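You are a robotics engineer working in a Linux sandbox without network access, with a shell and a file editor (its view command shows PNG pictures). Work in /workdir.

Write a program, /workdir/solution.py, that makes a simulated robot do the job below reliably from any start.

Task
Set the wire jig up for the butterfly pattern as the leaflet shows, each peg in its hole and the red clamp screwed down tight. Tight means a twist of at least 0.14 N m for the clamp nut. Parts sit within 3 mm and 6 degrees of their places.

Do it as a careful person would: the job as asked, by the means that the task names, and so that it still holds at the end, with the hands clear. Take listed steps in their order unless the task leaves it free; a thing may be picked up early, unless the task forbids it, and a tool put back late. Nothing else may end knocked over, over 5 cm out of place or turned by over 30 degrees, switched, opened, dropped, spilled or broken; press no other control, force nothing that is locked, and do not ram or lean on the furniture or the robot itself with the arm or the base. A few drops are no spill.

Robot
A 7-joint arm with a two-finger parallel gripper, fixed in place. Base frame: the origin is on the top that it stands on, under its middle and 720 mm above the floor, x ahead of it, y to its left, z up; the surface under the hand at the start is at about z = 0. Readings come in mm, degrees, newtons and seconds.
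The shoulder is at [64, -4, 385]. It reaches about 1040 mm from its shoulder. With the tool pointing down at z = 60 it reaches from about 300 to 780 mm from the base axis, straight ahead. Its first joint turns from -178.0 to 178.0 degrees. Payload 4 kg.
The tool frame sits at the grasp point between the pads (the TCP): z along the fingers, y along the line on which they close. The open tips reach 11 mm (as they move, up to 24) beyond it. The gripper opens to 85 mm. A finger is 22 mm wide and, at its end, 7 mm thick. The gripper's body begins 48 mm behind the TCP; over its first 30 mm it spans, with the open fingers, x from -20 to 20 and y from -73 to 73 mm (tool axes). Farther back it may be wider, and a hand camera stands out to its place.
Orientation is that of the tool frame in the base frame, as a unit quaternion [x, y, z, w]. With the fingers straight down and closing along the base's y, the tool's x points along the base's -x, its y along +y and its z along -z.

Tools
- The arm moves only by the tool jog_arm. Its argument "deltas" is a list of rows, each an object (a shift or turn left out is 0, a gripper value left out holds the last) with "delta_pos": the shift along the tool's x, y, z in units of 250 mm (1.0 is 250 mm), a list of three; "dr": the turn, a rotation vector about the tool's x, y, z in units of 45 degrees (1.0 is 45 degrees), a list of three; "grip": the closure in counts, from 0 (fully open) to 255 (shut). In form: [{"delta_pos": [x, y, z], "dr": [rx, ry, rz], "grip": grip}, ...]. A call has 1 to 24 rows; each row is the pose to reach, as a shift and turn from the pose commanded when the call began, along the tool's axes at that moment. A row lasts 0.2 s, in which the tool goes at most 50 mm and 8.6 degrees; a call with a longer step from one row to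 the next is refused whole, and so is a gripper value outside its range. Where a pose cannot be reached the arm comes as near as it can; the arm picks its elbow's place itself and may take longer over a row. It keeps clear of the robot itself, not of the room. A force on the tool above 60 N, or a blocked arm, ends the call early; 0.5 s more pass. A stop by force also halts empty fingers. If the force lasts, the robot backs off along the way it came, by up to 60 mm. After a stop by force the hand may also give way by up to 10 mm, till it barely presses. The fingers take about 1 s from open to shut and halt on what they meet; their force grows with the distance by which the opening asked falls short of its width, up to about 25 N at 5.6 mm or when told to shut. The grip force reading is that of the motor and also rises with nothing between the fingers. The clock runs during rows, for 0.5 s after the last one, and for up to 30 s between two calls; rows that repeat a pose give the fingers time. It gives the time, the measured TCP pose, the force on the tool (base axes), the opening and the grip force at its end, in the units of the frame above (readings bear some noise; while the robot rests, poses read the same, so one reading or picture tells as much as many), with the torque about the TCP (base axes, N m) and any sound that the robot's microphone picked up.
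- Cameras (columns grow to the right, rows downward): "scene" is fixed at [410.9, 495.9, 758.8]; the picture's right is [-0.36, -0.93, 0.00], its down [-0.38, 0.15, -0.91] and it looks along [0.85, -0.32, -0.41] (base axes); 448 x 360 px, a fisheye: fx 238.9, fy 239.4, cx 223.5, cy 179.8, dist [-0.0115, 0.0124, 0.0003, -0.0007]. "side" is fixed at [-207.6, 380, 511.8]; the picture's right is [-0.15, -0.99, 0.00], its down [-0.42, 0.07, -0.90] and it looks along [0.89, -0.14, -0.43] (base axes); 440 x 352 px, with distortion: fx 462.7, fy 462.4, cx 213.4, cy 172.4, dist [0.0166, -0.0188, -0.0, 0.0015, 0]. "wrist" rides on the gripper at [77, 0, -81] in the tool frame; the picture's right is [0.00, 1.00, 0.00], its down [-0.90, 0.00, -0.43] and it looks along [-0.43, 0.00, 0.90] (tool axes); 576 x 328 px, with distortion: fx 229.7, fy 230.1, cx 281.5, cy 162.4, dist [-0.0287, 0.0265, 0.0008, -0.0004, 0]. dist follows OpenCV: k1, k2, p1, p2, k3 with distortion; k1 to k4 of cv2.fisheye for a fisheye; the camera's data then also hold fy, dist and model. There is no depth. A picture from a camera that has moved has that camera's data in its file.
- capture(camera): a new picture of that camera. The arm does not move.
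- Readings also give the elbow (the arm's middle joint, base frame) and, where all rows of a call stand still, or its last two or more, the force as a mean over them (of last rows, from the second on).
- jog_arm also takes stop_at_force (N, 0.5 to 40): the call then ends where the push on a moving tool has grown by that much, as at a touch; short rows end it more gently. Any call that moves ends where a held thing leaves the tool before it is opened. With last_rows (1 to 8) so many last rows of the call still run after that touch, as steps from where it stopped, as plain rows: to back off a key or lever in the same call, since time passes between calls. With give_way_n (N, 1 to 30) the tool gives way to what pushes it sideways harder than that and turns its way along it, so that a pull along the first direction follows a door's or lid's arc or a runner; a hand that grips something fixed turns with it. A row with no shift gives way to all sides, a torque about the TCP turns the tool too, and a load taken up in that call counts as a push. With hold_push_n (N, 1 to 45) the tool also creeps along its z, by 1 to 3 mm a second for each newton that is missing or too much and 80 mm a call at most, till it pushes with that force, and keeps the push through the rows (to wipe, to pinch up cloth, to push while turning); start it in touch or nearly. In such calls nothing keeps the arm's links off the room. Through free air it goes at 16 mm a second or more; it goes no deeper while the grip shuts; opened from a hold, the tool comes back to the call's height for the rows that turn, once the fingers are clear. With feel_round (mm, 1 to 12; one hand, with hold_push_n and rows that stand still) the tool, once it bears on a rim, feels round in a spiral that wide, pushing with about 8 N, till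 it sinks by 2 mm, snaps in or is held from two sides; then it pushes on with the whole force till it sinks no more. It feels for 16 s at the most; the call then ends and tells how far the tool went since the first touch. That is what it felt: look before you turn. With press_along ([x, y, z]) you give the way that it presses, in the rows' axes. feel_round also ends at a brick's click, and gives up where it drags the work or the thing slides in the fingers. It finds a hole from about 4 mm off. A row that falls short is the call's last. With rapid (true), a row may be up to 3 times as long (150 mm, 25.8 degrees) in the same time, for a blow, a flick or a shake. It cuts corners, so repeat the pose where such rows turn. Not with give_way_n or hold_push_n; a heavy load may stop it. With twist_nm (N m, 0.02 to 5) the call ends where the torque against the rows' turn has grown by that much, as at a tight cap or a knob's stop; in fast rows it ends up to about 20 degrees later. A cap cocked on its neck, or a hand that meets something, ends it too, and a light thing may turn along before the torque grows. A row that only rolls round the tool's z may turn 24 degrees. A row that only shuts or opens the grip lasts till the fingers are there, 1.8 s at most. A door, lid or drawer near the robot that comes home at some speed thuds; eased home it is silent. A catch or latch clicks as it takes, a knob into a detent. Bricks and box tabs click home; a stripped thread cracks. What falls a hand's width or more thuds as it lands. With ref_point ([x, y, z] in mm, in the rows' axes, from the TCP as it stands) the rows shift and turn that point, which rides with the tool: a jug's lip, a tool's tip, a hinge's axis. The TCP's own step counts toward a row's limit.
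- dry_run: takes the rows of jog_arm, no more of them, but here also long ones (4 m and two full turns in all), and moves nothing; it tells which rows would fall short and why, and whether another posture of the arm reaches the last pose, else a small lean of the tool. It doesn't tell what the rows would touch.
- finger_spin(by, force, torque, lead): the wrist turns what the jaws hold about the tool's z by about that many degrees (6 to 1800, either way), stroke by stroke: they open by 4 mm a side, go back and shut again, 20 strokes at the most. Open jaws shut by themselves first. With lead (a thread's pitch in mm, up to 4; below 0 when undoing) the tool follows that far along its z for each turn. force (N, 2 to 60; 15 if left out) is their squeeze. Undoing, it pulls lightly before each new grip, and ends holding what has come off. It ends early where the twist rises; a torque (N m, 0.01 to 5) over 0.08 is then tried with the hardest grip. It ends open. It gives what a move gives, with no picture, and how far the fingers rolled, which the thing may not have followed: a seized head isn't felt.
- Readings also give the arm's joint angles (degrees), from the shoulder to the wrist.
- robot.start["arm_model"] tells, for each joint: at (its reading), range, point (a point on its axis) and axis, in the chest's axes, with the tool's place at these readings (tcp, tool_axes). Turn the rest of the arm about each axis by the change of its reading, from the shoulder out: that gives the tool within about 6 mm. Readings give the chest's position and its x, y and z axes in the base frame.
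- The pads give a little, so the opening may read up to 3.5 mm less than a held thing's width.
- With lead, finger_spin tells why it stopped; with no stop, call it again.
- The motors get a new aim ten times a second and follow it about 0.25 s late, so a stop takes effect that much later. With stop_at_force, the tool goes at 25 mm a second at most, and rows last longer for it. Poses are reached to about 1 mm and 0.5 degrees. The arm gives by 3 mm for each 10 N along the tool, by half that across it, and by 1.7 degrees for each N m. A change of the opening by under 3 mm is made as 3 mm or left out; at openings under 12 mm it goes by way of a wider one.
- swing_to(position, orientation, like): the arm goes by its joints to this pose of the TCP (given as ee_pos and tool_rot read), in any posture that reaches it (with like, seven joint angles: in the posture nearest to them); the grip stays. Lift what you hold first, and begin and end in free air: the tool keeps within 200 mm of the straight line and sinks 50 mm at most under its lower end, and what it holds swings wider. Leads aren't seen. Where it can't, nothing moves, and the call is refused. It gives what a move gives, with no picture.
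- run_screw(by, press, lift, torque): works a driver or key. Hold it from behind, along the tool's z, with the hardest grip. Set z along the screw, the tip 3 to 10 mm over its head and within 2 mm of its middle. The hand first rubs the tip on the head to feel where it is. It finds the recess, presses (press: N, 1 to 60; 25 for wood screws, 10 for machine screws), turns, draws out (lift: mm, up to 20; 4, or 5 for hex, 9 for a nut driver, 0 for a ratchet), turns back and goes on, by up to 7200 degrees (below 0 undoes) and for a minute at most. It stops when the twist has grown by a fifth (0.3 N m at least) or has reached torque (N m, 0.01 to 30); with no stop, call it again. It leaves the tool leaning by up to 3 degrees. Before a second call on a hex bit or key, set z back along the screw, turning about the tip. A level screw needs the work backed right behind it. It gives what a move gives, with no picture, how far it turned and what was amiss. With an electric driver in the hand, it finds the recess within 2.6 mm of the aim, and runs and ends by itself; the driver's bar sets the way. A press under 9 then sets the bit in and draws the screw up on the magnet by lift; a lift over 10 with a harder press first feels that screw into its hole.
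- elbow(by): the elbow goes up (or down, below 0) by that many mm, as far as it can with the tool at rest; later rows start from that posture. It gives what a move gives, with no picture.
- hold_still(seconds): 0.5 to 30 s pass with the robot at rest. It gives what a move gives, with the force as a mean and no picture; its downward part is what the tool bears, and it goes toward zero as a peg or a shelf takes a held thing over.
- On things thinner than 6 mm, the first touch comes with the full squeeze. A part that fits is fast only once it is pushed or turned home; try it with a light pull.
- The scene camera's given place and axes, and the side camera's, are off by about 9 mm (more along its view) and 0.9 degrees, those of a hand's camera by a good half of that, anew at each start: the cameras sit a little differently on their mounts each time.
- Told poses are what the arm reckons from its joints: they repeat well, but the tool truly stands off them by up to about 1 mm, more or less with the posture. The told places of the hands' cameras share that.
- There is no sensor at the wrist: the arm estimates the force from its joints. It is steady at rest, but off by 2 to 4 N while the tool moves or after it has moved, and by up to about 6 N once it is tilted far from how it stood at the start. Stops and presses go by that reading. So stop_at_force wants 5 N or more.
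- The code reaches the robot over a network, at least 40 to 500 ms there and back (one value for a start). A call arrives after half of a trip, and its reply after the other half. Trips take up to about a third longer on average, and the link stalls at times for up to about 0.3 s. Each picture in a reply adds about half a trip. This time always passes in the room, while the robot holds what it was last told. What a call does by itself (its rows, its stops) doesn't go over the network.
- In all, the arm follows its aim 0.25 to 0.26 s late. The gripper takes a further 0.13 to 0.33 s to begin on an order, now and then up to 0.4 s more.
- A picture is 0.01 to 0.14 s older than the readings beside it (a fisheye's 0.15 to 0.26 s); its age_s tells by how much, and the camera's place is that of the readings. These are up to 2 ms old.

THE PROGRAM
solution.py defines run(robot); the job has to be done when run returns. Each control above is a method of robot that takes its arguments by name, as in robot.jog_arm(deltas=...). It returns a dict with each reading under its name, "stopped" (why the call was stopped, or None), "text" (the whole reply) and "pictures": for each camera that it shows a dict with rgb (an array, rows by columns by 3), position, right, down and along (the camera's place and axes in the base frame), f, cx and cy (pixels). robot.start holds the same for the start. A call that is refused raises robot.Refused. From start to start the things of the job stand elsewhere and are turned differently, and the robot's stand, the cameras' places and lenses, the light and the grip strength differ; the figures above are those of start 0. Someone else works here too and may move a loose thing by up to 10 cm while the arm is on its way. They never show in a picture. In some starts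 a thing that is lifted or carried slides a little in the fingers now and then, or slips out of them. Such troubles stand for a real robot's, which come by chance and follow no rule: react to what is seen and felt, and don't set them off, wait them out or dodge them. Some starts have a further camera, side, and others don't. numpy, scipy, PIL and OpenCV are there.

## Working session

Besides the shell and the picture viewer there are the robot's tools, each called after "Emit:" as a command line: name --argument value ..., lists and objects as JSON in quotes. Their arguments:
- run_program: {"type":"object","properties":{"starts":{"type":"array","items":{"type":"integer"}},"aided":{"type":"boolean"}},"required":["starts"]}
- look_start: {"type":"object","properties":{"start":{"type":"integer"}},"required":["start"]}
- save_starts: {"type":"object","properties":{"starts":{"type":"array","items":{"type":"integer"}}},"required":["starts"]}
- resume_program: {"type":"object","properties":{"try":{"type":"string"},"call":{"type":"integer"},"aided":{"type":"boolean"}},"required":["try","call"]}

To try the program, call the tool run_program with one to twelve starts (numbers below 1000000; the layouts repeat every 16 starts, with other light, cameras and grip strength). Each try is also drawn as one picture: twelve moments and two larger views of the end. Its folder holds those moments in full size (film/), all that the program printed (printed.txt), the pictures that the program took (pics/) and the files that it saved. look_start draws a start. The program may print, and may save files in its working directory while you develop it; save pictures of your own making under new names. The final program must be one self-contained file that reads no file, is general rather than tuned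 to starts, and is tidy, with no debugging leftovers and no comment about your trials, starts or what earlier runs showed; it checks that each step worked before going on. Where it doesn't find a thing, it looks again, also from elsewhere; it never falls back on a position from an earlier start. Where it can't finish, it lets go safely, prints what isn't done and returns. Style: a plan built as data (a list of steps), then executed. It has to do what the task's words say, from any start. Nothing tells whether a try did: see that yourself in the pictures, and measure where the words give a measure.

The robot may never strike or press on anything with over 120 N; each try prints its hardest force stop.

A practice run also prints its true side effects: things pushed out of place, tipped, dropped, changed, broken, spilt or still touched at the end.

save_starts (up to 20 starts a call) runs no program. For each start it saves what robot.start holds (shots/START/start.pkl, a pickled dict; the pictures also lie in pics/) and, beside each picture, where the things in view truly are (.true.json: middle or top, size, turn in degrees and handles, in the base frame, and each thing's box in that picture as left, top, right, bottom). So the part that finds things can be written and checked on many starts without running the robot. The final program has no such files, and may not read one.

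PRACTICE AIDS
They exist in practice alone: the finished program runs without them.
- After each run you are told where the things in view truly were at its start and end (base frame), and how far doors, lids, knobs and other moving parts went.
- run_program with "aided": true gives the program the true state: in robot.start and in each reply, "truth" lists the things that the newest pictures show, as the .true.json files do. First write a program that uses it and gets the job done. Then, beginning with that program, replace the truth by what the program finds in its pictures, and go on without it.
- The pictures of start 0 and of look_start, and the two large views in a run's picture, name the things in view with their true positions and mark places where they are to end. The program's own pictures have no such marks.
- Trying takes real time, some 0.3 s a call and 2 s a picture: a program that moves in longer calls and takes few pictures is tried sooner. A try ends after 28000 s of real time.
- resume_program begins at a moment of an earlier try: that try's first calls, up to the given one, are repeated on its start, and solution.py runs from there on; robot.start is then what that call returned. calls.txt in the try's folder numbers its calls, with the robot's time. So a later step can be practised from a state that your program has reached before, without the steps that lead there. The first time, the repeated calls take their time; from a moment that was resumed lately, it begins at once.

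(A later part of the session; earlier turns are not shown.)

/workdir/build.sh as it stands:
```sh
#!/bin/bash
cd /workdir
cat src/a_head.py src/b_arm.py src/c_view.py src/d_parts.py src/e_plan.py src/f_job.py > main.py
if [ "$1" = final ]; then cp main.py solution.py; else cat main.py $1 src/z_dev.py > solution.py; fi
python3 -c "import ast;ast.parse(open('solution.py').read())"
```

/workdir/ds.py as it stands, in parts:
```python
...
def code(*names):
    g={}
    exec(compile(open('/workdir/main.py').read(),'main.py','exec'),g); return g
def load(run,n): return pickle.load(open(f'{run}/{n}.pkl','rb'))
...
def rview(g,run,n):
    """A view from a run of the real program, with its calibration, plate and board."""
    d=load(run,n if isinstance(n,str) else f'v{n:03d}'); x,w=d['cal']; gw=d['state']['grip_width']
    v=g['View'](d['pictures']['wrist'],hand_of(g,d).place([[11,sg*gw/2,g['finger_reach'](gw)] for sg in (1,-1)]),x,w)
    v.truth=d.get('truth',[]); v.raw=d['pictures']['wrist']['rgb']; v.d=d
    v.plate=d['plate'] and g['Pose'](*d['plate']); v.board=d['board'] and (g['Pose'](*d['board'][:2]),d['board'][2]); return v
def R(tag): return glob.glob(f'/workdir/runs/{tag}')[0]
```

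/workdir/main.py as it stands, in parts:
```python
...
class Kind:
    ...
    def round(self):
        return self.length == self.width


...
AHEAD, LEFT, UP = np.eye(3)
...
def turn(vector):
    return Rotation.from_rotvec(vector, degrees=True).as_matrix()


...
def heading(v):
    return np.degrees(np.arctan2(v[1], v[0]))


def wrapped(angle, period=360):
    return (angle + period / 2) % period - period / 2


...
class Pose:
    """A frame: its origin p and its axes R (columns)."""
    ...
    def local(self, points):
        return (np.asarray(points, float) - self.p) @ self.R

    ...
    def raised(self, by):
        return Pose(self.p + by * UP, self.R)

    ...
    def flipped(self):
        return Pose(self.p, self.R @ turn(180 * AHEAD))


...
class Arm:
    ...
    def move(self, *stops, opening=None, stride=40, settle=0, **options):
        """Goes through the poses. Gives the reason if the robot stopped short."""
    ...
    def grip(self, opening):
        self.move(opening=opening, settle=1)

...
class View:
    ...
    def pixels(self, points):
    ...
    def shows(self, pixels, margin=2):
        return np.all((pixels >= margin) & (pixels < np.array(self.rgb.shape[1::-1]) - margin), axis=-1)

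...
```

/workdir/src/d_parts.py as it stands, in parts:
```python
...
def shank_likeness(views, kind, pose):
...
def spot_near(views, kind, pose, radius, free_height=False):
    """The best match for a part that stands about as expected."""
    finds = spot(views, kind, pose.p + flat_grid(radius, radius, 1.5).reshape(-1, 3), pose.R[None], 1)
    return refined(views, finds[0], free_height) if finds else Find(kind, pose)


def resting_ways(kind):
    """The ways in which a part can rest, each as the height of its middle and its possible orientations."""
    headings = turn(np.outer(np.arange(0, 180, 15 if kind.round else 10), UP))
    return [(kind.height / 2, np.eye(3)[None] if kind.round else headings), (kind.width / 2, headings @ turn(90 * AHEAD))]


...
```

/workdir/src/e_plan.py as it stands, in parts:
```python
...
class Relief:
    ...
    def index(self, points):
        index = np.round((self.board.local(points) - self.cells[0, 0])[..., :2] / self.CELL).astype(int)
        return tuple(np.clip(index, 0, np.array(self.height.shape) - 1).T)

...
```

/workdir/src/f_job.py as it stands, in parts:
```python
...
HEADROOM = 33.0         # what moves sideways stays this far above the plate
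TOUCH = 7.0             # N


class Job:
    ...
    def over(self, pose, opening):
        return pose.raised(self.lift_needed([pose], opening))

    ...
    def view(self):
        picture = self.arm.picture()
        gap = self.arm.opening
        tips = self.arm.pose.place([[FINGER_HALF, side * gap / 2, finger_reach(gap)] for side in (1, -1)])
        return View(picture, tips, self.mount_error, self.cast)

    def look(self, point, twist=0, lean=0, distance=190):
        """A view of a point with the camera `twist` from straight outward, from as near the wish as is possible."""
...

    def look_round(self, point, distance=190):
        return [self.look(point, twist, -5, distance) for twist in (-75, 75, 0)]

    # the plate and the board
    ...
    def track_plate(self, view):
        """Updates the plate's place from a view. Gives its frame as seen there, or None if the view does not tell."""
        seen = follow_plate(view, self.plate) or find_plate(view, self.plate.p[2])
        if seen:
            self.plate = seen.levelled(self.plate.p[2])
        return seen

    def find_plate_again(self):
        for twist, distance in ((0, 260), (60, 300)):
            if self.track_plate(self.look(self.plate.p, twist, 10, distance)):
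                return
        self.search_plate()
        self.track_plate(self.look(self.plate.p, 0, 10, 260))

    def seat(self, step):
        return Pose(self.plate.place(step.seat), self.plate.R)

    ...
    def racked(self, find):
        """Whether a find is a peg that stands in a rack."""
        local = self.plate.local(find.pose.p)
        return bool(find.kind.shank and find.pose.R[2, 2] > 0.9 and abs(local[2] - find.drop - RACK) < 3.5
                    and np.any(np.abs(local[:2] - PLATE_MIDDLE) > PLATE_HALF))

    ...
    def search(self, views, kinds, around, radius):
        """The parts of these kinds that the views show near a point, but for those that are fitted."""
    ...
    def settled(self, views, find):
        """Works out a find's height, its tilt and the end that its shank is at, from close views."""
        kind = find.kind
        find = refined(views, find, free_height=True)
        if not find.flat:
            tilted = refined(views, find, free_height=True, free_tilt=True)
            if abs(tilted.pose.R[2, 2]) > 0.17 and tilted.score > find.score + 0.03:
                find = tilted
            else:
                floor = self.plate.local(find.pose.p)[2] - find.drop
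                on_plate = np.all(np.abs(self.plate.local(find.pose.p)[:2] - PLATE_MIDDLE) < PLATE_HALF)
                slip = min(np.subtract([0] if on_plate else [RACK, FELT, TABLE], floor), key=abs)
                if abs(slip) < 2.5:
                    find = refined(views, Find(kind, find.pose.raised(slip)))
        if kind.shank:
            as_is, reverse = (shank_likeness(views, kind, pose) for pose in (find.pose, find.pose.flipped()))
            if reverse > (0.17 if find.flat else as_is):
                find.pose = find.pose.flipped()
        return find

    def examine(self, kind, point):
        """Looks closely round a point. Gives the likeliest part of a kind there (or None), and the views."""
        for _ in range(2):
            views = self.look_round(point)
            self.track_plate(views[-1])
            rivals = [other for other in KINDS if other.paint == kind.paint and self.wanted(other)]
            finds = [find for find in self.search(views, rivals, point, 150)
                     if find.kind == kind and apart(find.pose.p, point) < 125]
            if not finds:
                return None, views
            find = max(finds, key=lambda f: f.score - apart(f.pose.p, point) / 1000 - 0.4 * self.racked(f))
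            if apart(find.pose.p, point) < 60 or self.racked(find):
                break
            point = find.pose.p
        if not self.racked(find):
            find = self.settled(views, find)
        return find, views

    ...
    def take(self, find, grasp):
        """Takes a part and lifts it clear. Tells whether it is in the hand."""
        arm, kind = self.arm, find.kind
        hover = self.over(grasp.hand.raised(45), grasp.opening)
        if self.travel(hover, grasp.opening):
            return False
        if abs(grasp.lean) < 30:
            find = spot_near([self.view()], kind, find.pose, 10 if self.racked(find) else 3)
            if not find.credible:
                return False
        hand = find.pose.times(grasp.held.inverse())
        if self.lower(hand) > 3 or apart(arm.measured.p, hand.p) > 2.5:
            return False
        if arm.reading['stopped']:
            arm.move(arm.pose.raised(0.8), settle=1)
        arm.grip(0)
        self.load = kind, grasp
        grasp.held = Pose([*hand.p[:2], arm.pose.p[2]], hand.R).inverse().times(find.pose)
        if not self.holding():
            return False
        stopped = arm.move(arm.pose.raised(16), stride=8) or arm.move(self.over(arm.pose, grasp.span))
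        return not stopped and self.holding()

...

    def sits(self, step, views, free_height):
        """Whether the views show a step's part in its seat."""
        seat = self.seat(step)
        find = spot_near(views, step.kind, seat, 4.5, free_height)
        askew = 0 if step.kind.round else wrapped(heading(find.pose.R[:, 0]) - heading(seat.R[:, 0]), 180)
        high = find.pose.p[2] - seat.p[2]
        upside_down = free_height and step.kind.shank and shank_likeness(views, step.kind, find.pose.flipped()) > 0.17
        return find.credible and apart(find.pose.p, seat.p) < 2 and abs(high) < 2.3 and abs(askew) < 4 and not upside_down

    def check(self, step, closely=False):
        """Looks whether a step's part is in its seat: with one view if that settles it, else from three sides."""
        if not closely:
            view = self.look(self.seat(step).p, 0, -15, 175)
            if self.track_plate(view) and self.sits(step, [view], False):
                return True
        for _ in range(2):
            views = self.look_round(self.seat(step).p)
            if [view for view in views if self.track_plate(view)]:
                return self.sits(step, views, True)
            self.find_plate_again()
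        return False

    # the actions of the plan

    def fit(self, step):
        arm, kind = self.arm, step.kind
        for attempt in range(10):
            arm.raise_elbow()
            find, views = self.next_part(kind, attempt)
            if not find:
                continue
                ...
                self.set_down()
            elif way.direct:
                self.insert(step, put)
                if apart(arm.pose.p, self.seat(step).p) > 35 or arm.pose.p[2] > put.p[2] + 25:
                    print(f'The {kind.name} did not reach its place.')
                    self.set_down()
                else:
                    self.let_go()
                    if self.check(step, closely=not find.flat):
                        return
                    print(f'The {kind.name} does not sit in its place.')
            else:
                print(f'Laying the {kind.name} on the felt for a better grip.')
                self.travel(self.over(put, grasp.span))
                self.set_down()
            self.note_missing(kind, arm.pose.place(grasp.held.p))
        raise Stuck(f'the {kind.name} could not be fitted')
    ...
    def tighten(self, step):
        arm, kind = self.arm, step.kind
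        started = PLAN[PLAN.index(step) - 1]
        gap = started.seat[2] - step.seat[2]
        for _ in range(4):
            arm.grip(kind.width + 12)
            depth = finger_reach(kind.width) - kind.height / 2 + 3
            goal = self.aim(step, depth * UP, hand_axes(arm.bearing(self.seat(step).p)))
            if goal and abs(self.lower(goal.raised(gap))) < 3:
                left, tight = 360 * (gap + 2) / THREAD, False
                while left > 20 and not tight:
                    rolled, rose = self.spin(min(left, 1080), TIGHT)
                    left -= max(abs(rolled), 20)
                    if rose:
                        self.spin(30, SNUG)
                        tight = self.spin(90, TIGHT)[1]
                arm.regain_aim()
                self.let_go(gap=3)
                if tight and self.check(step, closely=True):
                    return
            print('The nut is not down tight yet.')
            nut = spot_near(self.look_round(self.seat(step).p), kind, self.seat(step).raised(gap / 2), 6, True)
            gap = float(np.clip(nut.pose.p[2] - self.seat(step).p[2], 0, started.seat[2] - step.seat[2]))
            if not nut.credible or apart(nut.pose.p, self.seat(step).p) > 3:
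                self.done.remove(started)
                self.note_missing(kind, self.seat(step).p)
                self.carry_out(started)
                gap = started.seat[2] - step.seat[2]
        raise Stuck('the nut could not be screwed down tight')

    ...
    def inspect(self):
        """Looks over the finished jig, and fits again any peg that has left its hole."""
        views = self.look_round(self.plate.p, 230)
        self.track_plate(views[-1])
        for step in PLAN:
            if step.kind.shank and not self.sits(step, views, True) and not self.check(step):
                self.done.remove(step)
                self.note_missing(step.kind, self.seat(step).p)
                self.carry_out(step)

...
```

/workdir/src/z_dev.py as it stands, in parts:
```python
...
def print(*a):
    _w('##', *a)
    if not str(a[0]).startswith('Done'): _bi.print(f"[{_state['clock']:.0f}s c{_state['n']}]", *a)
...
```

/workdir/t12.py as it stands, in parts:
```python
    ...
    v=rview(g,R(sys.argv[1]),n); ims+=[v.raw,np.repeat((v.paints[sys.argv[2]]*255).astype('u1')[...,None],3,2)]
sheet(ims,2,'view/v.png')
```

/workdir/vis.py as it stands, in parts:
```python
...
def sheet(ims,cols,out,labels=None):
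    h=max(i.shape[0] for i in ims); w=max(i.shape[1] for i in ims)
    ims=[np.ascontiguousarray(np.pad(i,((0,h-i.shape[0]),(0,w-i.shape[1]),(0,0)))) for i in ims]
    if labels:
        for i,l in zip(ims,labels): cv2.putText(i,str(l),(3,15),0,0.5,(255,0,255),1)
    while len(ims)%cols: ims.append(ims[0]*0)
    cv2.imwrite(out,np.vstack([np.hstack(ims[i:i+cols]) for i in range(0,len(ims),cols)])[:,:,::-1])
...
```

```bash
cd /workdir && cat > feel.py <<'E'
import sys,re,glob
for tag in sys.argv[1:]:
  for r in sorted(glob.glob('runs/'+tag)):
    L=open(r+'/log.txt').read().split('\n')
    for i,l in enumerate(L):
        if '> feel_for' in l:
            j=i
            while '> take' not in L[j]: j-=1
            k=i
            while '< check' not in L[k] and '##' not in L[k]: k+=1
            print(r)
            for x in L[j:k]:
                if re.search(r'> take|< spot_near|stop_at|feel_round|< aim|< track|swing',x): print('  ',re.sub(r"\[('\w+',? ?)+\]|jog_arm |stopped in row|the force on the tool.*",'',x.strip())[:170])
E
python3 feel.py 015_start1 017_start4 017_start3
```

```text
runs/015_start1
   > take t87 c50  <medium peg [712.7, 141.7, 48.7] ax[0.0, 0.0, 1.0] s0.94> G(P[712.7, 141.7, 65.6]h15.0 lean0 span18 open32 held[0.0, 0.0, 16.9] c0)
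   < spot_near (0.0) <medium peg [712.6, 141.4, 48.7] ax[0.0, 0.0, 1.0] s0.74>
   . c53 t93.8 14  [712.2, 141.5, 65.6] F[1.0, -0.1, 0.8] w32.8 g0.1 j[11, 70, -4, 50, 5, 61, 0]
   < track_plate (0.0) P[483.4, 160.5, 40.9]h-0.2
   < aim (0.0) P[523.5, 210.3, 67.7]h29.8
   . c59 t103.5 15  [523.6, 209.6, 78.5] F[-1.4, 2.0, -2.2] w18.0 g30.5 j[20, 52, -6, 94, 9, 35, -2]  12: 
   . c60 t121.6 3  [523.8, 207.6, 67.8] F[-2.8, 4.5, 8.7] w18.0 g31.0 j[20, 53, -6, 94, 9, 33, -1]  {'the tool went since the first touch': [0.1, -2.5, -0.1]}
   . c61 t122.5 swing_to 0  [523.8, 207.9, 67.9] F[-1.2, 2.2, 0.2] w18.0 g31.2 j[20, 53, -6, 94, 9, 33, -1]
   < track_plate (0.0) P[483.5, 159.0, 40.8]h-0.5
   < spot_near (0.0) <medium peg [524.1, 208.7, 50.7] ax[0.0, 0.0, 1.0] s0.71>
runs/015_start1
   > take t299 c172  <small peg [312.2, 258.0, 48.7] ax[0.0, 0.0, 1.0] s0.46> G(P[313.5, 259.2, 66.2]h45.0 lean-6 span12 open26 held[0.1, 0.0, 17.6] c4)
   < spot_near (0.0) <small peg [313.4, 257.3, 48.7] ax[0.0, 0.0, 1.0] s0.65>
   . c175 t306.2 14  [314.1, 259.1, 66.3] F[2.6, 0.5, 1.1] w26.8 g0.0 j[42, 47, -5, 117, 9, 23, -9]
   < track_plate (0.0) P[483.3, 158.7, 40.7]h-0.5
   < aim (0.1) P[444.9, 169.9, 68.2]h29.5
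   . c181 t315.2 15  [444.8, 169.7, 80.1] F[0.9, 0.4, -0.2] w11.7 g31.0 j[21, 48, -4, 105, 6, 33, 0]  12: 
   . c182 t318.8 3  [446.6, 170.1, 68.4] F[0.2, -0.1, -0.1] w11.7 g30.7 j[22, 50, -3, 105, 6, 32, 0]  3: it sank and bears again, or is held from two sides;  {'the tool went
   < track_plate (0.0) P[483.7, 158.7, 40.6]h-0.5
   < spot_near (0.0) <small peg [443.7, 169.3, 50.7] ax[0.0, 0.0, 1.0] s0.64>
runs/017_start4
   > take t116 c56  <medium peg [762.4, 140.7, 48.3] ax[0.0, 0.0, 1.0] s0.80> G(P[762.4, 140.7, 65.1]h15.0 lean0 span18 open32 held[0.0, 0.0, 16.9] c1)
   < spot_near (0.0) <medium peg [762.4, 141.2, 48.3] ax[0.0, 0.0, 1.0] s0.73>
   . c59 t123.5 14  [762.4, 140.4, 65.8] F[0.1, -0.4, 2.2] w32.9 g0.1 j[10, 80, -4, 26, 3, 75, 3]
   < track_plate (0.0) P[533.1, 160.0, 40.4]h-0.2
   < aim (0.1) P[573.4, 209.9, 67.0]h14.8
   . c65 t134.2 15  [573.7, 209.7, 79.0] F[-0.8, -0.5, 0.4] w18.0 g23.6 j[20, 56, -3, 83, 4, 42, -10]  12: 
   . c66 t152.1 3  [571.3, 205.4, 68.1] F[2.7, 12.3, 6.8] w18.0 g23.6 j[19, 56, -4, 85, 4, 38, -8]  {'the tool went since the first touch': [-2.4, -4.3, 0.0]}
   . c67 t153.0 swing_to 0  [571.4, 205.7, 68.1] F[-0.3, 1.4, 0.9] w18.0 g23.4 j[19, 56, -4, 85, 4, 38, -8]
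   < track_plate (0.0) P[531.6, 158.0, 40.7]h-0.6
   < spot_near (0.0) <medium peg [571.5, 207.3, 50.3] ax[0.0, 0.0, 1.0] s0.74>
runs/017_start3
   > take t211 c121  <small peg [712.9, 299.0, 48.7] ax[0.0, 0.0, 1.0] s0.50> G(P[712.4, 298.7, 65.7]h30.0 lean2 span12 open26 held[0.0, 0.0, 17.0] c2)
   < spot_near (0.0) <small peg [713.9, 297.8, 48.7] ax[0.0, 0.0, 1.0] s0.64>
   . c124 t216.6 14  [712.7, 297.1, 65.5] F[1.4, -0.5, 0.7] w26.9 g0.1 j[24, 77, -2, 32, 2, 69, 5]
   < track_plate (0.0) P[484.6, 258.3, 40.6]h0.4
   < aim (0.0) P[524.0, 268.3, 67.5]h30.4
   . c130 t225.2 15  [523.9, 268.8, 78.2] F[1.7, 0.2, -1.9] w11.9 g24.8 j[29, 53, -2, 90, 3, 35, -2]  12: 
   . c131 t243.2 3  [522.4, 266.8, 67.1] F[7.4, 9.5, 3.4] w11.9 g25.0 j[28, 54, -3, 92, 3, 31, -1]  {'the tool went since the first touch': [-1.4, -2.0, -0.2]}
   . c132 t244.1 swing_to 0  [522.8, 267.0, 67.1] F[1.4, 0.3, -0.5] w11.9 g24.8 j[28, 54, -3, 92, 3, 31, -1]
   < track_plate (0.0) P[484.3, 257.5, 40.7]h0.2
   < spot_near (0.0) <small peg [524.0, 266.9, 50.7] ax[0.0, 0.0, 1.0] s0.71>
```

```bash
cd /workdir && cat > ed.py <<'E'
class Ed:
    def __init__(s,p): s.p='/workdir/src/'+p; s.s=open(s.p).read()
    def __call__(s,a,b):
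        assert s.s.count(a)==1,(s.s.count(a),a)
        s.s=s.s.replace(a,b); open(s.p,'w').write(s.s)
E
python3 - <<'E'
from ed import Ed
r=Ed('f_job.py')
r("return -3.8 < self.arm.opening - self.load[1].span < 2","return -3.8 < self.arm.opening - self.load[1].span < 2 and self.arm.reading['gripper_force'] > 10")
r("for radius in (4, 5, 7):","for radius in (1.5, 4, 5, 7):")
E
cat > x2.py <<'E'
import random as _rnd
_dropped=set(); _aim=Job.aim; _P=0.6
def _aim2(self, step, held, axes):
    if self.load and step not in _dropped:
        _dropped.add(step); rnd=_rnd.Random(str(self.robot.start['pictures']['wrist']['rgb'].sum())+str(step))
        if rnd.random()<_P:
            arm=self.arm; frac=rnd.choice([0,0,rnd.random(),rnd.random(),1])
            goal=self.over(Pose(self.seat(step).p-axes@held,axes).raised(40),arm.opening)
            path=[arm.pose]+arm.path(arm.pose,goal,20); k=round(frac*(len(path)-1))
            arm.move(path[k],settle=1); arm.grip(min(85,self.load[1].span+10)); arm.grip(0)
            print(f'DROP {step.kind.name} at',np.round(self.plate.local(arm.pose.p)[:2]))
            return None
    return _aim(self, step, held, axes)
Job.aim=_aim2
_co=Job.carry_out
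def _co2(self,step):
    try: _co(self,step)
    except Stuck as e:
        print('STUCK',e); _state['stuck']=_state.get('stuck',0)+1
        if _state['stuck']>1: raise
Job.carry_out=_co2
E
./build.sh x2.py
```

```text
(no output)
```

Emit:
run_program --starts '[8,9]' --aided true

```text
start 8: the program ran to its end; ended at 898 s after 418 calls; force stops 0; side effects: none; picture: runs/018_start8/film.png
truly, at the start (base frame, mm): large peg middle [705.0, 140.0, 42.0], turned -180.0 degrees; large peg middle [305.0, 140.0, 42.0], turned -180.0 degrees; medium peg middle [763.0, 140.0, 42.0], turned -180.0 degrees; medium peg middle [363.0, 140.0, 42.0], turned -180.0 degrees; medium peg middle [705.0, 198.0, 42.0], turned -180.0 degrees; medium peg middle [305.0, 198.0, 42.0], turned -180.0 degrees; small peg middle [763.0, 198.0, 42.0], turned 180.0 degrees; small peg middle [363.0, 198.0, 42.0], turned 180.0 degrees; small peg middle [705.0, 256.0, 42.0], turned 180.0 degrees; small peg middle [305.0, 256.0, 42.0], turned 180.0 degrees; small peg middle [763.0, 256.0, 42.0], turned 180.0 degrees; small peg middle [363.0, 256.0, 42.0], turned 180.0 degrees; wire clamp middle [734.0, 68.0, 34.0], turned 180.0 degrees; clamp nut middle [334.0, 68.0, 34.0], turned 180.0 degrees; wire jig leaflet middle [534.0, -122.0, 133.0], turned 180.0 degrees
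truly, at the end (base frame, mm): large peg middle [594.0, 129.0, 44.0], turned -178.0 degrees; large peg middle [474.0, 129.0, 44.0], turned 165.0 degrees; medium peg middle [574.0, 209.0, 44.0], turned -180.0 degrees; medium peg middle [534.0, 149.0, 44.0], turned 178.0 degrees; medium peg middle [534.0, 189.0, 44.0], turned 180.0 degrees; medium peg middle [494.0, 209.0, 44.0], turned 165.0 degrees; small peg middle [574.0, 169.0, 44.0], turned -180.0 degrees; small peg middle [514.0, 109.0, 44.0], turned 169.0 degrees; small peg middle [554.0, 109.0, 44.0], turned -177.0 degrees; small peg middle [494.0, 169.0, 44.0], turned 145.0 degrees; small peg middle [614.0, 169.0, 44.0], turned -164.0 degrees; small peg middle [454.0, 169.0, 44.0], turned 21.0 degrees; wire clamp middle [535.0, 241.0, 45.0], turned 180.0 degrees; clamp nut middle [534.0, 240.0, 56.0], turned -152.0 degrees; wire jig plate middle [534.0, 173.0, 43.0], turned 180.0 degrees; wire jig project board middle [534.0, 153.0, 19.0], turned 180.0 degrees
[84s c40] DROP large peg at [ 60. -30.]
[84s c40] The large peg did not reach its place.
[189s c109] DROP medium peg at [-169.  -18.]
[189s c109] The medium peg did not reach its place.
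[253s c152] DROP small peg at [227.  96.]
[253s c152] The small peg did not reach its place.
[333s c208] DROP small peg at [-18. -50.]
[333s c208] The small peg did not reach its place.
[381s c239] DROP small peg at [-38.  10.]
[381s c239] The small peg did not reach its place.
[473s c297] DROP small peg at [-144.   73.]
[473s c297] The small peg did not reach its place.
[504s c311] Laying the small peg on the felt for a better grip.
[620s c372] DROP clamp nut at [-196.  -89.]
[620s c372] The clamp nut did not reach its place.
[898s c418] The butterfly pattern is set up and the clamp is tight.
felt 1

start 9: the program ran to its end; ended at 958 s after 439 calls; force stops 0; side effects: none; picture: runs/018_start9/film.png
truly, at the start (base frame, mm): large peg middle [705.0, 140.0, 42.0], turned -180.0 degrees; large peg middle [305.0, 140.0, 42.0], turned -180.0 degrees; medium peg middle [763.0, 140.0, 42.0], turned -180.0 degrees; medium peg middle [363.0, 140.0, 42.0], turned -180.0 degrees; medium peg middle [705.0, 198.0, 42.0], turned -180.0 degrees; medium peg middle [305.0, 198.0, 42.0], turned -180.0 degrees; small peg middle [763.0, 198.0, 42.0], turned 180.0 degrees; small peg middle [363.0, 198.0, 42.0], turned 180.0 degrees; small peg middle [705.0, 256.0, 42.0], turned 180.0 degrees; small peg middle [305.0, 256.0, 42.0], turned 180.0 degrees; small peg middle [763.0, 256.0, 42.0], turned 180.0 degrees; small peg middle [363.0, 256.0, 42.0], turned 180.0 degrees; wire clamp middle [734.0, 68.0, 34.0], turned 180.0 degrees; clamp nut middle [334.0, 68.0, 34.0], turned 180.0 degrees; wire jig plate middle [534.0, 173.0, 43.0], turned 180.0 degrees; wire jig project board middle [534.0, 153.0, 19.0], turned 180.0 degrees
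truly, at the end (base frame, mm): large peg middle [594.0, 129.0, 44.0], turned -180.0 degrees; large peg middle [474.0, 129.0, 44.0], turned 165.0 degrees; medium peg middle [574.0, 209.0, 44.0], turned -178.0 degrees; medium peg middle [534.0, 149.0, 44.0], turned -180.0 degrees; medium peg middle [534.0, 189.0, 44.0], turned -180.0 degrees; medium peg middle [494.0, 209.0, 44.0], turned 165.0 degrees; small peg middle [574.0, 169.0, 44.0], turned 157.0 degrees; small peg middle [514.0, 109.0, 44.0], turned 165.0 degrees; small peg middle [554.0, 109.0, 44.0], turned -180.0 degrees; small peg middle [461.0, 172.0, 56.0], turned 173.0 degrees; small peg middle [614.0, 169.0, 44.0], turned -165.0 degrees; small peg middle [494.0, 169.0, 44.0], turned 151.0 degrees; wire clamp middle [535.0, 240.0, 45.0], turned -180.0 degrees; clamp nut middle [534.0, 240.0, 56.0], turned -179.0 degrees; wire jig plate middle [534.0, 173.0, 43.0], turned 180.0 degrees; wire jig project board middle [534.0, 153.0, 19.0], turned 180.0 degrees
[122s c66] DROP medium peg at [229. -19.]
[122s c66] The medium peg did not reach its place.
[190s c109] DROP medium peg at [-112.  -15.]
[190s c109] The medium peg did not reach its place.
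[236s c139] DROP medium peg at [-227.   41.]
[236s c139] The medium peg did not reach its place.
[283s c169] DROP small peg at [111.  29.]
[283s c169] The small peg did not reach its place.
[328s c199] DROP small peg at [77. 16.]
[328s c199] The small peg did not reach its place.
[365s c215] The small peg did not come up in the hand.
[398s c229] Laying the small peg on the felt for a better grip.
[507s c290] DROP small peg at [-193.   83.]
[507s c290] The small peg did not reach its place.
[595s c336] DROP small peg at [-199.   75.]
[595s c336] The small peg did not reach its place.
[656s c372] DROP clamp at [200. -91.]
[656s c372] The clamp did not reach its place.
[958s c439] The butterfly pattern is set up and the clamp is tight.
felt 1
```

```bash
cd /workdir; cat > lg.py <<'E'
import sys,re,glob
r=glob.glob('/workdir/runs/'+sys.argv[1])[0]; a,b=int(sys.argv[2]),int(sys.argv[3]); c=0
for l in open(r+'/log.txt'):
    m=re.search(r'\bc(\d+) ',l) if l.strip()[:1] in '.>' else None
    if m: c=int(m[1])
    if a<=c<=b:
        x=l.strip()
        if re.match(r'> (spot_near|shank|track|sits|search|settled|lower|next_part|to_|feel|spin|find_|set_down|aim)|< (examine|next_part|fit|insert|survey|find_|set_down|check|spin)|\. c\d+ capture',x): continue
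        if x.startswith('.') and 'stop' not in x and 'feel' not in x and 'spin' not in x and len(sys.argv)<5: continue
        x=re.sub(r"\[('\w+',? ?)+\]|jog_arm |stopped in row|the force on the tool.*| j\[.*?\]|\(\d+\.\d\) |ax\[0.0, 0.0, 1.0\] |; the commanded.*",'',x)
        print(x[:230])
E
python3 lg.py 018_start9 330 366; python3 lg.py 018_start9 425 440 | tail -12
```

```text
. c330 t588.5 16  [334.9, 235.6, 66.5] F[1.6, 0.6, 0.7] w26.9 g0.1
< lower 0.56
< take True
> insert t592 c333  fit the small peg at (-80, 10) P[455.8, 170.5, 67.9]h29.9
## DROP small peg at [-199.   75.]
< aim None
## The small peg did not reach its place.
> examine t598 c338  small peg [335.14, 234.56, 40.74]
< track_plate P[534.7, 159.5, 40.8]h0.0
< search [<clamp nut [332.6, 82.5, 44.7] s0.64>, <small peg [340.1, 239.0, 48.7] s0.41>]
< to_seat W(G(P[341.0, 239.8, 65.9]h45.0 lean-4 span12 open26 held[0.0, 0.0, 17.2] c3) put P[455.7, 170.1, 67.9]h30.0 c6 True)
> take t609 c344  <small peg [340.1, 239.0, 48.7] s0.41> G(P[341.0, 239.8, 65.9]h45.0 lean-4 span12 open26 held[0.0, 0.0, 17.2] c3)
< spot_near <small peg [334.7, 234.0, 48.7] s0.73>
. c347 t616.0 15  [335.5, 234.8, 66.0] F[0.6, -0.5, 1.7] w26.5 g0.1
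< lower 0.06
< take True
> insert t619 c350  fit the small peg at (-80, 10) P[455.7, 170.1, 67.9]h30.0
< track_plate P[534.5, 159.7, 40.7]h-0.0
< aim P[455.5, 170.3, 67.9]h30.0
. c353 t625.0 15  [455.8, 170.0, 68.0] F[0.5, 0.0, 2.5] w11.6 g27.8  15: 
< lower 0.12
> check t627 c355  fit the small peg at (-80, 10)
< track_plate P[534.9, 159.6, 40.7]h-0.0
< spot_near <small peg [454.3, 169.6, 50.7] s0.73>
< sits True
## Done: fit the small peg at (-80, 10).
> fit t628 c357  fit the clamp at (0, 81)
> examine t628 c357  clamp [734.56, 68.25, 33.74]
< track_plate P[534.8, 160.2, 40.7]h-0.0
< search [<clamp [734.7, 68.6, 33.7] s0.84>]
< settled <clamp [734.9, 68.6, 34.6] s0.85>
< to_seat W(G(P[734.9, 68.6, 56.0]h0.0 lean0 span18 open32 held[0.0, 0.0, 21.4] c1) put P[534.8, 241.2, 67.1]h-0.0 c5 True)
> take t641 c363  <clamp [734.9, 68.6, 34.6] s0.85> G(P[734.9, 68.6, 56.0]h0.0 lean0 span18 open32 held[0.0, 0.0, 21.4] c1)
< spot_near <clamp [734.9, 68.9, 34.6] s0.90>
. c366 t649.0 14  [735.0, 69.4, 55.8] F[1.0, 0.3, 1.7] w32.6 g0.1
< lower -0.20
< sits True
< spot_near <small peg [494.2, 170.2, 51.0] s0.60>
< shank_likeness -0.12
< sits True
< spot_near <small peg [461.0, 173.1, 62.1] s0.63>
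< shank_likeness -0.08
< sits False
> check t954 c436  fit the small peg at (-80, 10)
< track_plate P[534.7, 159.6, 40.6]h-0.0
< spot_near <small peg [454.1, 169.7, 50.7] s0.72>
< sits True
## The butterfly pattern is set up and the clamp is tight.
```

```bash
cd /workdir && cat > t13.py <<'E'
from ds import *; from vis import sheet; import cv2
g=code(); ims=[]; run=R(sys.argv[1]); p=np.array(eval(sys.argv[2]),float); labels=[]
a,b=map(int,sys.argv[3:5])
for f in sorted(glob.glob(run+'/v*.pkl')):
    n=int(f[-7:-4])
    if not a<=n<=b: continue
    v=rview(g,run,n); c=v.pixels(p)
    if not v.shows(c): continue
    im=cv2.getRectSubPix(v.raw,(80,80),(float(c[0]),float(c[1]))); ims.append(cv2.resize(im,None,fx=3,fy=3,interpolation=cv2.INTER_CUBIC)); labels.append(n)
    print(n,[(t['name'],t['centre'],t['tilt']) for t in v.truth if np.linalg.norm(np.subtract(t['centre'],p))<25 and 'jig' not in t['name']])
sheet(ims,5,'view/v.png',labels)
E
python3 t13.py 018_start9 "(335,235,48)" 325 350; cp view/v.png view/v1.png;  python3 t13.py 018_start9 "(456,170,52)" 350 395
```

```text
325 [('small peg', [340.0, 240.0, 54.0], 0)]
327 [('small peg', [340.0, 240.0, 54.0], 0)]
329 [('small peg', [340.0, 240.0, 54.0], 0)]
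340 [('small peg', [339.0, 239.0, 54.0], 0)]
342 [('small peg', [339.0, 239.0, 54.0], 0)]
344 [('small peg', [339.0, 239.0, 54.0], 0)]
346 [('small peg', [339.0, 239.0, 54.0], 0)]
352 []
357 [('small peg', [461.0, 172.0, 56.0], 0)]
359 [('small peg', [461.0, 172.0, 56.0], 0)]
363 [('small peg', [461.0, 172.0, 56.0], 0)]
376 [('small peg', [461.0, 172.0, 56.0], 0)]
380 [('small peg', [461.0, 172.0, 56.0], 0)]
388 [('small peg', [461.0, 172.0, 56.0], 0)]
393 [('small peg', [461.0, 172.0, 56.0], 0)]
395 [('small peg', [461.0, 172.0, 56.0], 0)]
```

View /workdir/view/v1.png

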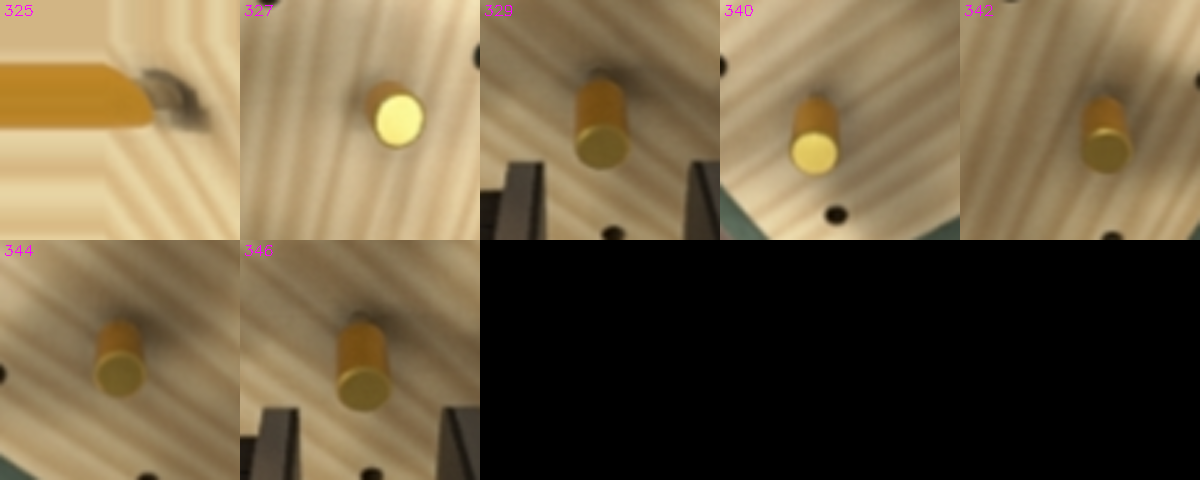

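View /workdir/view/v.png

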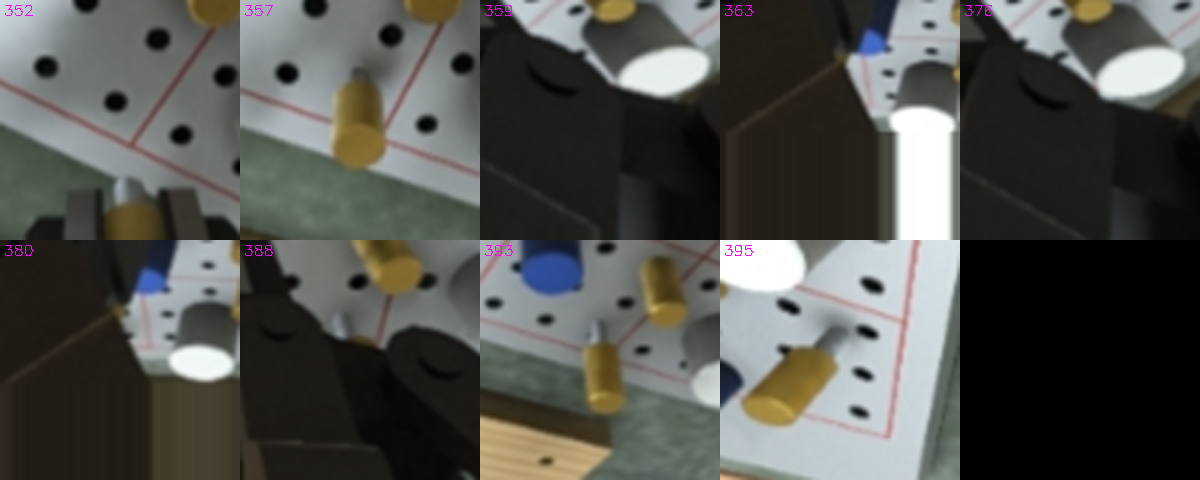

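```bash
cd /workdir && python3 lg.py 018_start9 199 256 | grep -v "track_plate"; echo; python3 lg.py 018_start8 297 335 | grep -v "track_plate"
```

```text
## DROP small peg at [77. 16.]
< aim None
## The small peg did not reach its place.
> examine t331 c201  small peg [612.75, 175.51, 40.74]
< search [<small peg [705.8, 256.6, 48.7] s0.76>, <small peg [710.3, 268.7, 34.7] s0.72>, <clamp nut [718.2, 289.6, 11.7] ax[0.91, -0.4, 0.0] s0.61>, <small peg [678.4, 252.1, 30.7] ax[-0.08, -1.0, 0.0] s0.50>]
< search [<small peg [705.8, 256.8, 48.7] s0.75>, <small peg [678.3, 252.1, 30.7] ax[-0.12, -0.99, 0.0] s0.41>]
< shank_likeness 0.06
< shank_likeness 0.25
< settled <small peg [679.1, 252.4, 30.7] ax[0.05, 1.0, -0.0] s0.41>
< to_seat None
< to_seat None
< to_seat None
< to_seat None
< to_seat None
< to_seat None
< to_seat None
< to_seat None
< to_seat None
< to_seat None
< to_seat None
< to_seat None
< to_seat W(G(P[643.5, 283.0, 49.9]h-45.0 lean50 span12 open24 held[-4.4, 0.0, 24.6] c62) put P[579.4, 188.3, 66.8]h74.9 c82 True)
< to_seat None
< to_seat None
< to_felt W(G(P[672.8, 246.7, 49.0]h-2.7 lean0 span32 open44 held[6.0, -6.0, 18.2] c48) put P[654.8, 263.2, 50.0]h45.0 c133 False)
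> take t354 c213  <small peg [679.1, 252.4, 30.7] ax[0.05, 1.0, -0.0] s0.41> G(P[672.8, 246.7, 49.0]h-2.7 lean0 span32 open44 held[6.0, -6.0, 18.2] c48)
< spot_near <small peg [678.5, 252.1, 30.7] ax[0.04, 1.0, -0.0] s0.39>
< take False
## The small peg did not come up in the hand.
> examine t367 c217  small peg [679.54, 252.28, 40.74]
< search [<small peg [705.7, 256.8, 48.7] s0.77>, <small peg [678.1, 252.2, 30.7] ax[-0.11, -0.99, 0.0] s0.41>]
< shank_likeness 0.08
< shank_likeness 0.29
< settled <small peg [678.1, 252.2, 30.7] ax[0.11, 0.99, -0.0] s0.41>
< to_seat None
< to_seat None
< to_seat None
< to_seat None
< to_seat None
< to_seat None
< to_seat None
< to_seat None
< to_seat None
< to_seat W(G(P[654.8, 258.6, 49.9]h90.0 lean50 span12 open24 held[-6.3, 0.0, 22.3] c70) put P[579.4, 188.2, 63.8]h74.9 c156 True)
< to_seat None
< to_seat None
< to_seat None
< to_seat W(G(P[643.5, 283.0, 49.9]h-45.0 lean50 span12 open24 held[-4.4, 0.0, 24.6] c62) put P[579.4, 188.2, 66.8]h74.9 c82 True)
< to_seat None
< to_seat None
< to_seat None
< to_seat None
< to_felt W(G(P[668.5, 247.2, 49.0]h-6.3 lean0 span32 open44 held[9.0, -6.0, 18.2] c48) put P[652.7, 261.1, 50.0]h45.0 c133 False)
> take t378 c223  <small peg [678.1, 252.2, 30.7] ax[0.11, 0.99, -0.0] s0.41> G(P[668.5, 247.2, 49.0]h-6.3 lean0 span32 open44 held[9.0, -6.0, 18.2] c48)
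< spot_near <small peg [678.1, 252.5, 30.7] ax[0.07, 1.0, -0.0] s0.45>
. c226 t393.7 14  [668.2, 246.8, 49.1] F[0.5, 0.3, 2.0] w44.5 g0.0
< lower 0.13
< take True
## Laying the small peg on the felt for a better grip.
. c231 t403.6 24  [652.7, 260.8, 49.3] F[0.5, -0.4, 1.4] w32.0 g27.1  16: 
< lower 48.56
> examine t406 c233  small peg [654.78, 271.39, 40.74]
< search [<small peg [705.6, 256.6, 48.7] s0.76>, <small peg [655.0, 271.4, 30.7] ax[0.7, -0.71, 0.0] s0.58>]
< shank_likeness -0.05
< shank_likeness 0.45
< settled <small peg [655.0, 271.4, 30.7] ax[-0.7, 0.71, -0.0] s0.58>
< to_seat W(G(P[643.7, 282.8, 49.9]h-45.4 lean50 span12 open24 held[-4.4, -0.0, 24.6] c62) put P[579.3, 188.2, 66.8]h74.9 c82 True)
> take t418 c239  <small peg [655.0, 271.4, 30.7] ax[-0.7, 0.71, -0.0] s0.58> G(P[643.7, 282.8, 49.9]h-45.4 lean50 span12 open24 held[-4.4, -0.0, 24.6] c62)
. c241 t426.5 14  [643.2, 283.1, 50.2] F[-0.2, 0.3, 0.3] w24.5 g0.1
< lower 0.31
< take True
> insert t430 c244  fit the small peg at (40, 10) P[579.3, 188.2, 66.8]h74.9
< aim P[579.5, 188.1, 66.4]h74.9
. c247 t438.9 15  [579.0, 189.0, 66.4] F[0.6, -0.8, 1.8] w11.9 g27.9  15: 
< lower 0.04
> check t441 c249  fit the small peg at (40, 10)
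< spot_near <small peg [574.6, 169.2, 50.5] s0.68>
< shank_likeness -0.13
< sits True
## Done: fit the small peg at (40, 10).
> fit t454 c255  fit the small peg at (20, -50)
< to_seat W(G(P[705.9, 256.5, 65.7]h15.0 lean0 span12 open26 held[0.0, 0.0, 17.0] c1) put P[554.8, 109.5, 67.7]h14.9 c1 True)
> take t454 c255  <small peg [705.9, 256.5, 48.7] s0.49> G(P[705.9, 256.5, 65.7]h15.0 lean0 span12 open26 held[0.0, 0.0, 17.0] c1)

## DROP small peg at [-144.   73.]
< aim None
## The small peg did not reach its place.
> examine t475 c299  small peg [388.45, 231.11, 39.9]
< search [<small peg [420.0, 230.5, 29.9] ax[1.0, -0.01, 0.0] s0.64>, <clamp nut [341.8, 79.9, 48.9] ax[0.73, -0.69, 0.0] s0.44>, <small peg [528.5, 89.9, 33.9] s0.42>]
< shank_likeness 0.39
< shank_likeness -0.08
< settled <small peg [420.0, 230.5, 29.9] ax[1.0, -0.01, 0.0] s0.64>
< to_seat None
< to_seat None
< to_seat None
< to_seat None
< to_seat None
< to_seat None
< to_seat None
< to_seat W(G(P[652.7, 258.9, 49.9]h90.0 lean45 span12 open24 held[-5.7, 0.0, 22.7] c57) put P[463.7, 186.0, 61.9]h60.2 c152 True)
< to_seat None
< to_seat None
< to_seat None
< to_seat None
< to_seat W(G(P[641.3, 282.3, 49.0]h-45.0 lean50 span12 open24 held[-4.4, 0.0, 24.6] c62) put P[470.2, 178.2, 65.9]h30.2 c75 True)
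< to_seat None
< to_seat None
< to_seat W(G(P[532.7, 265.3, 51.5]h90.0 lean30 span12 open24 held[-0.8, 0.0, 24.4] c46) put P[453.6, 190.2, 61.4]h90.2 c367 True)
< to_seat None
< to_seat None
< to_felt W(G(P[418.5, 230.5, 50.1]h-0.5 lean-5 span12 open24 held[3.3, 0.0, 19.9] c12) put P[653.7, 269.9, 51.1]h135.0 c105 False)
> take t486 c305  <small peg [420.0, 230.5, 29.9] ax[1.0, -0.01, 0.0] s0.64> G(P[418.5, 230.5, 50.1]h-0.5 lean-5 span12 open24 held[3.3, 0.0, 19.9] c12)
< spot_near <small peg [419.6, 230.7, 29.9] ax[1.0, -0.02, 0.0] s0.50>
. c308 t500.6 14  [418.1, 229.7, 50.2] F[0.5, 0.3, 1.3] w24.5 g0.1
< lower 0.14
< take True
## Laying the small peg on the felt for a better grip.
. c313 t512.0 24  [654.2, 269.5, 49.9] F[-0.3, 0.2, 2.8] w12.1 g20.4  15: 
< lower 50.00
> examine t514 c315  small peg [653.2, 270.46, 39.9]
< search [<small peg [653.2, 271.4, 29.9] ax[0.7, -0.72, 0.0] s0.57>]
< shank_likeness -0.05
< shank_likeness 0.44
< settled <small peg [653.2, 271.4, 29.9] ax[-0.7, 0.72, -0.0] s0.57>
< to_seat W(G(P[642.1, 282.9, 49.0]h-45.9 lean50 span12 open24 held[-4.4, 0.0, 24.6] c62) put P[469.6, 178.0, 65.9]h30.0 c75 True)
> take t528 c322  <small peg [653.2, 271.4, 29.9] ax[-0.7, 0.72, -0.0] s0.57> G(P[642.1, 282.9, 49.0]h-45.9 lean50 span12 open24 held[-4.4, 0.0, 24.6] c62)
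. c324 t536.8 14  [642.2, 282.2, 49.1] F[-1.0, 3.9, 2.0] w24.5 g0.1
< lower 0.05
< take True
> insert t540 c327  fit the small peg at (-80, 10) P[469.6, 178.0, 65.9]h30.0
< aim P[470.3, 178.8, 66.1]h30.1
. c330 t548.7 15  [470.4, 178.6, 66.5] F[3.4, -1.5, 3.6] w12.1 g21.3  15: 
< lower 0.43
> check t551 c332  fit the small peg at (-80, 10)
```

```bash
cd /workdir && python3 - <<'E'
from ed import Ed
r=Ed('d_parts.py')
r("""    return [(kind.height / 2, np.eye(3)[None] if kind.round else headings), (kind.width / 2, headings @ turn(90 * AHEAD))]
""","""    upright = np.eye(3)[None] if kind.round else headings
    on_shank = [(kind.height / 2 + kind.shank, upright)] if kind.shank else []
    return [(kind.height / 2, upright), (kind.width / 2, headings @ turn(90 * AHEAD)), *on_shank]
""")
r=Ed('f_job.py')
r("""    def look_round(self, point, distance=190):
        return [self.look(point, twist, -5, distance) for twist in (-75, 75, 0)]
""","""    def look_round(self, point, distance=190, twists=(-75, 75, 0)):
        return [self.look(point, twist, -5, distance) for twist in twists]
""")
r("""            find = spot_near([self.view()], kind, find.pose, 10 if self.racked(find) else 3)
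            if not find.credible:
                return False
""","""            earlier, find = find, spot_near([self.view()], kind, find.pose, 3)
            if not find.credible and find.score < 0.75 * earlier.score:
                return False
""")
s=r.s; a=s.index("    def sits(self"); b=s.index("    # the actions of the plan")
r(s[a:b],'''    def sits(self, step, views):
        """Whether views from several sides show a step's part in its seat, the right way up."""
        kind, seat = step.kind, self.seat(step)
        find = spot_near(views, kind, seat, 4.5, free_height=True)
        if kind.shank:
            beside_hole = spot_near(views, kind, seat.raised(kind.shank), 15)
            if beside_hole.score > find.score or shank_likeness(views, kind, find.pose.flipped()) > SHANK_SEEN:
                return False
        off = seat.local(find.pose.p)
        askew = 0 if kind.round else wrapped(heading(find.pose.R[:, 0]) - heading(seat.R[:, 0]), 180)
        return find.credible and np.hypot(*off[:2]) < 2 and abs(off[2]) < 2.3 and abs(askew) < 4

    def check(self, step):
        """Looks whether a step's part is in its seat, and once more from other sides if it does not seem so."""
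        for twists in ((60, -20), (-75, 75, 0)):
            views = self.look_round(self.seat(step).p, twists=twists)
            if not [view for view in views if self.track_plate(view)]:
                self.find_plate_again()
            if self.sits(step, views):
                return True
        return False

''')
r("self.check(step, closely=not find.flat)","self.check(step)")
r("self.check(step, closely=True)","self.check(step)")
r("self.sits(step, views, True)","self.sits(step, views)")
r("reverse > (0.17 if find.flat else as_is)","reverse > (SHANK_SEEN if find.flat else as_is)")
r("TOUCH = 7.0             # N\n","TOUCH = 7.0             # N\nSHANK_SEEN = 0.17       # a shank that matches better than this is there\n")
r("""        if not self.racked(find):
            find = self.settled(views, find)
        return find, views""","""        return self.settled(views, find), views""")
E
./build.sh x2.py
```

```text
(no output)
```

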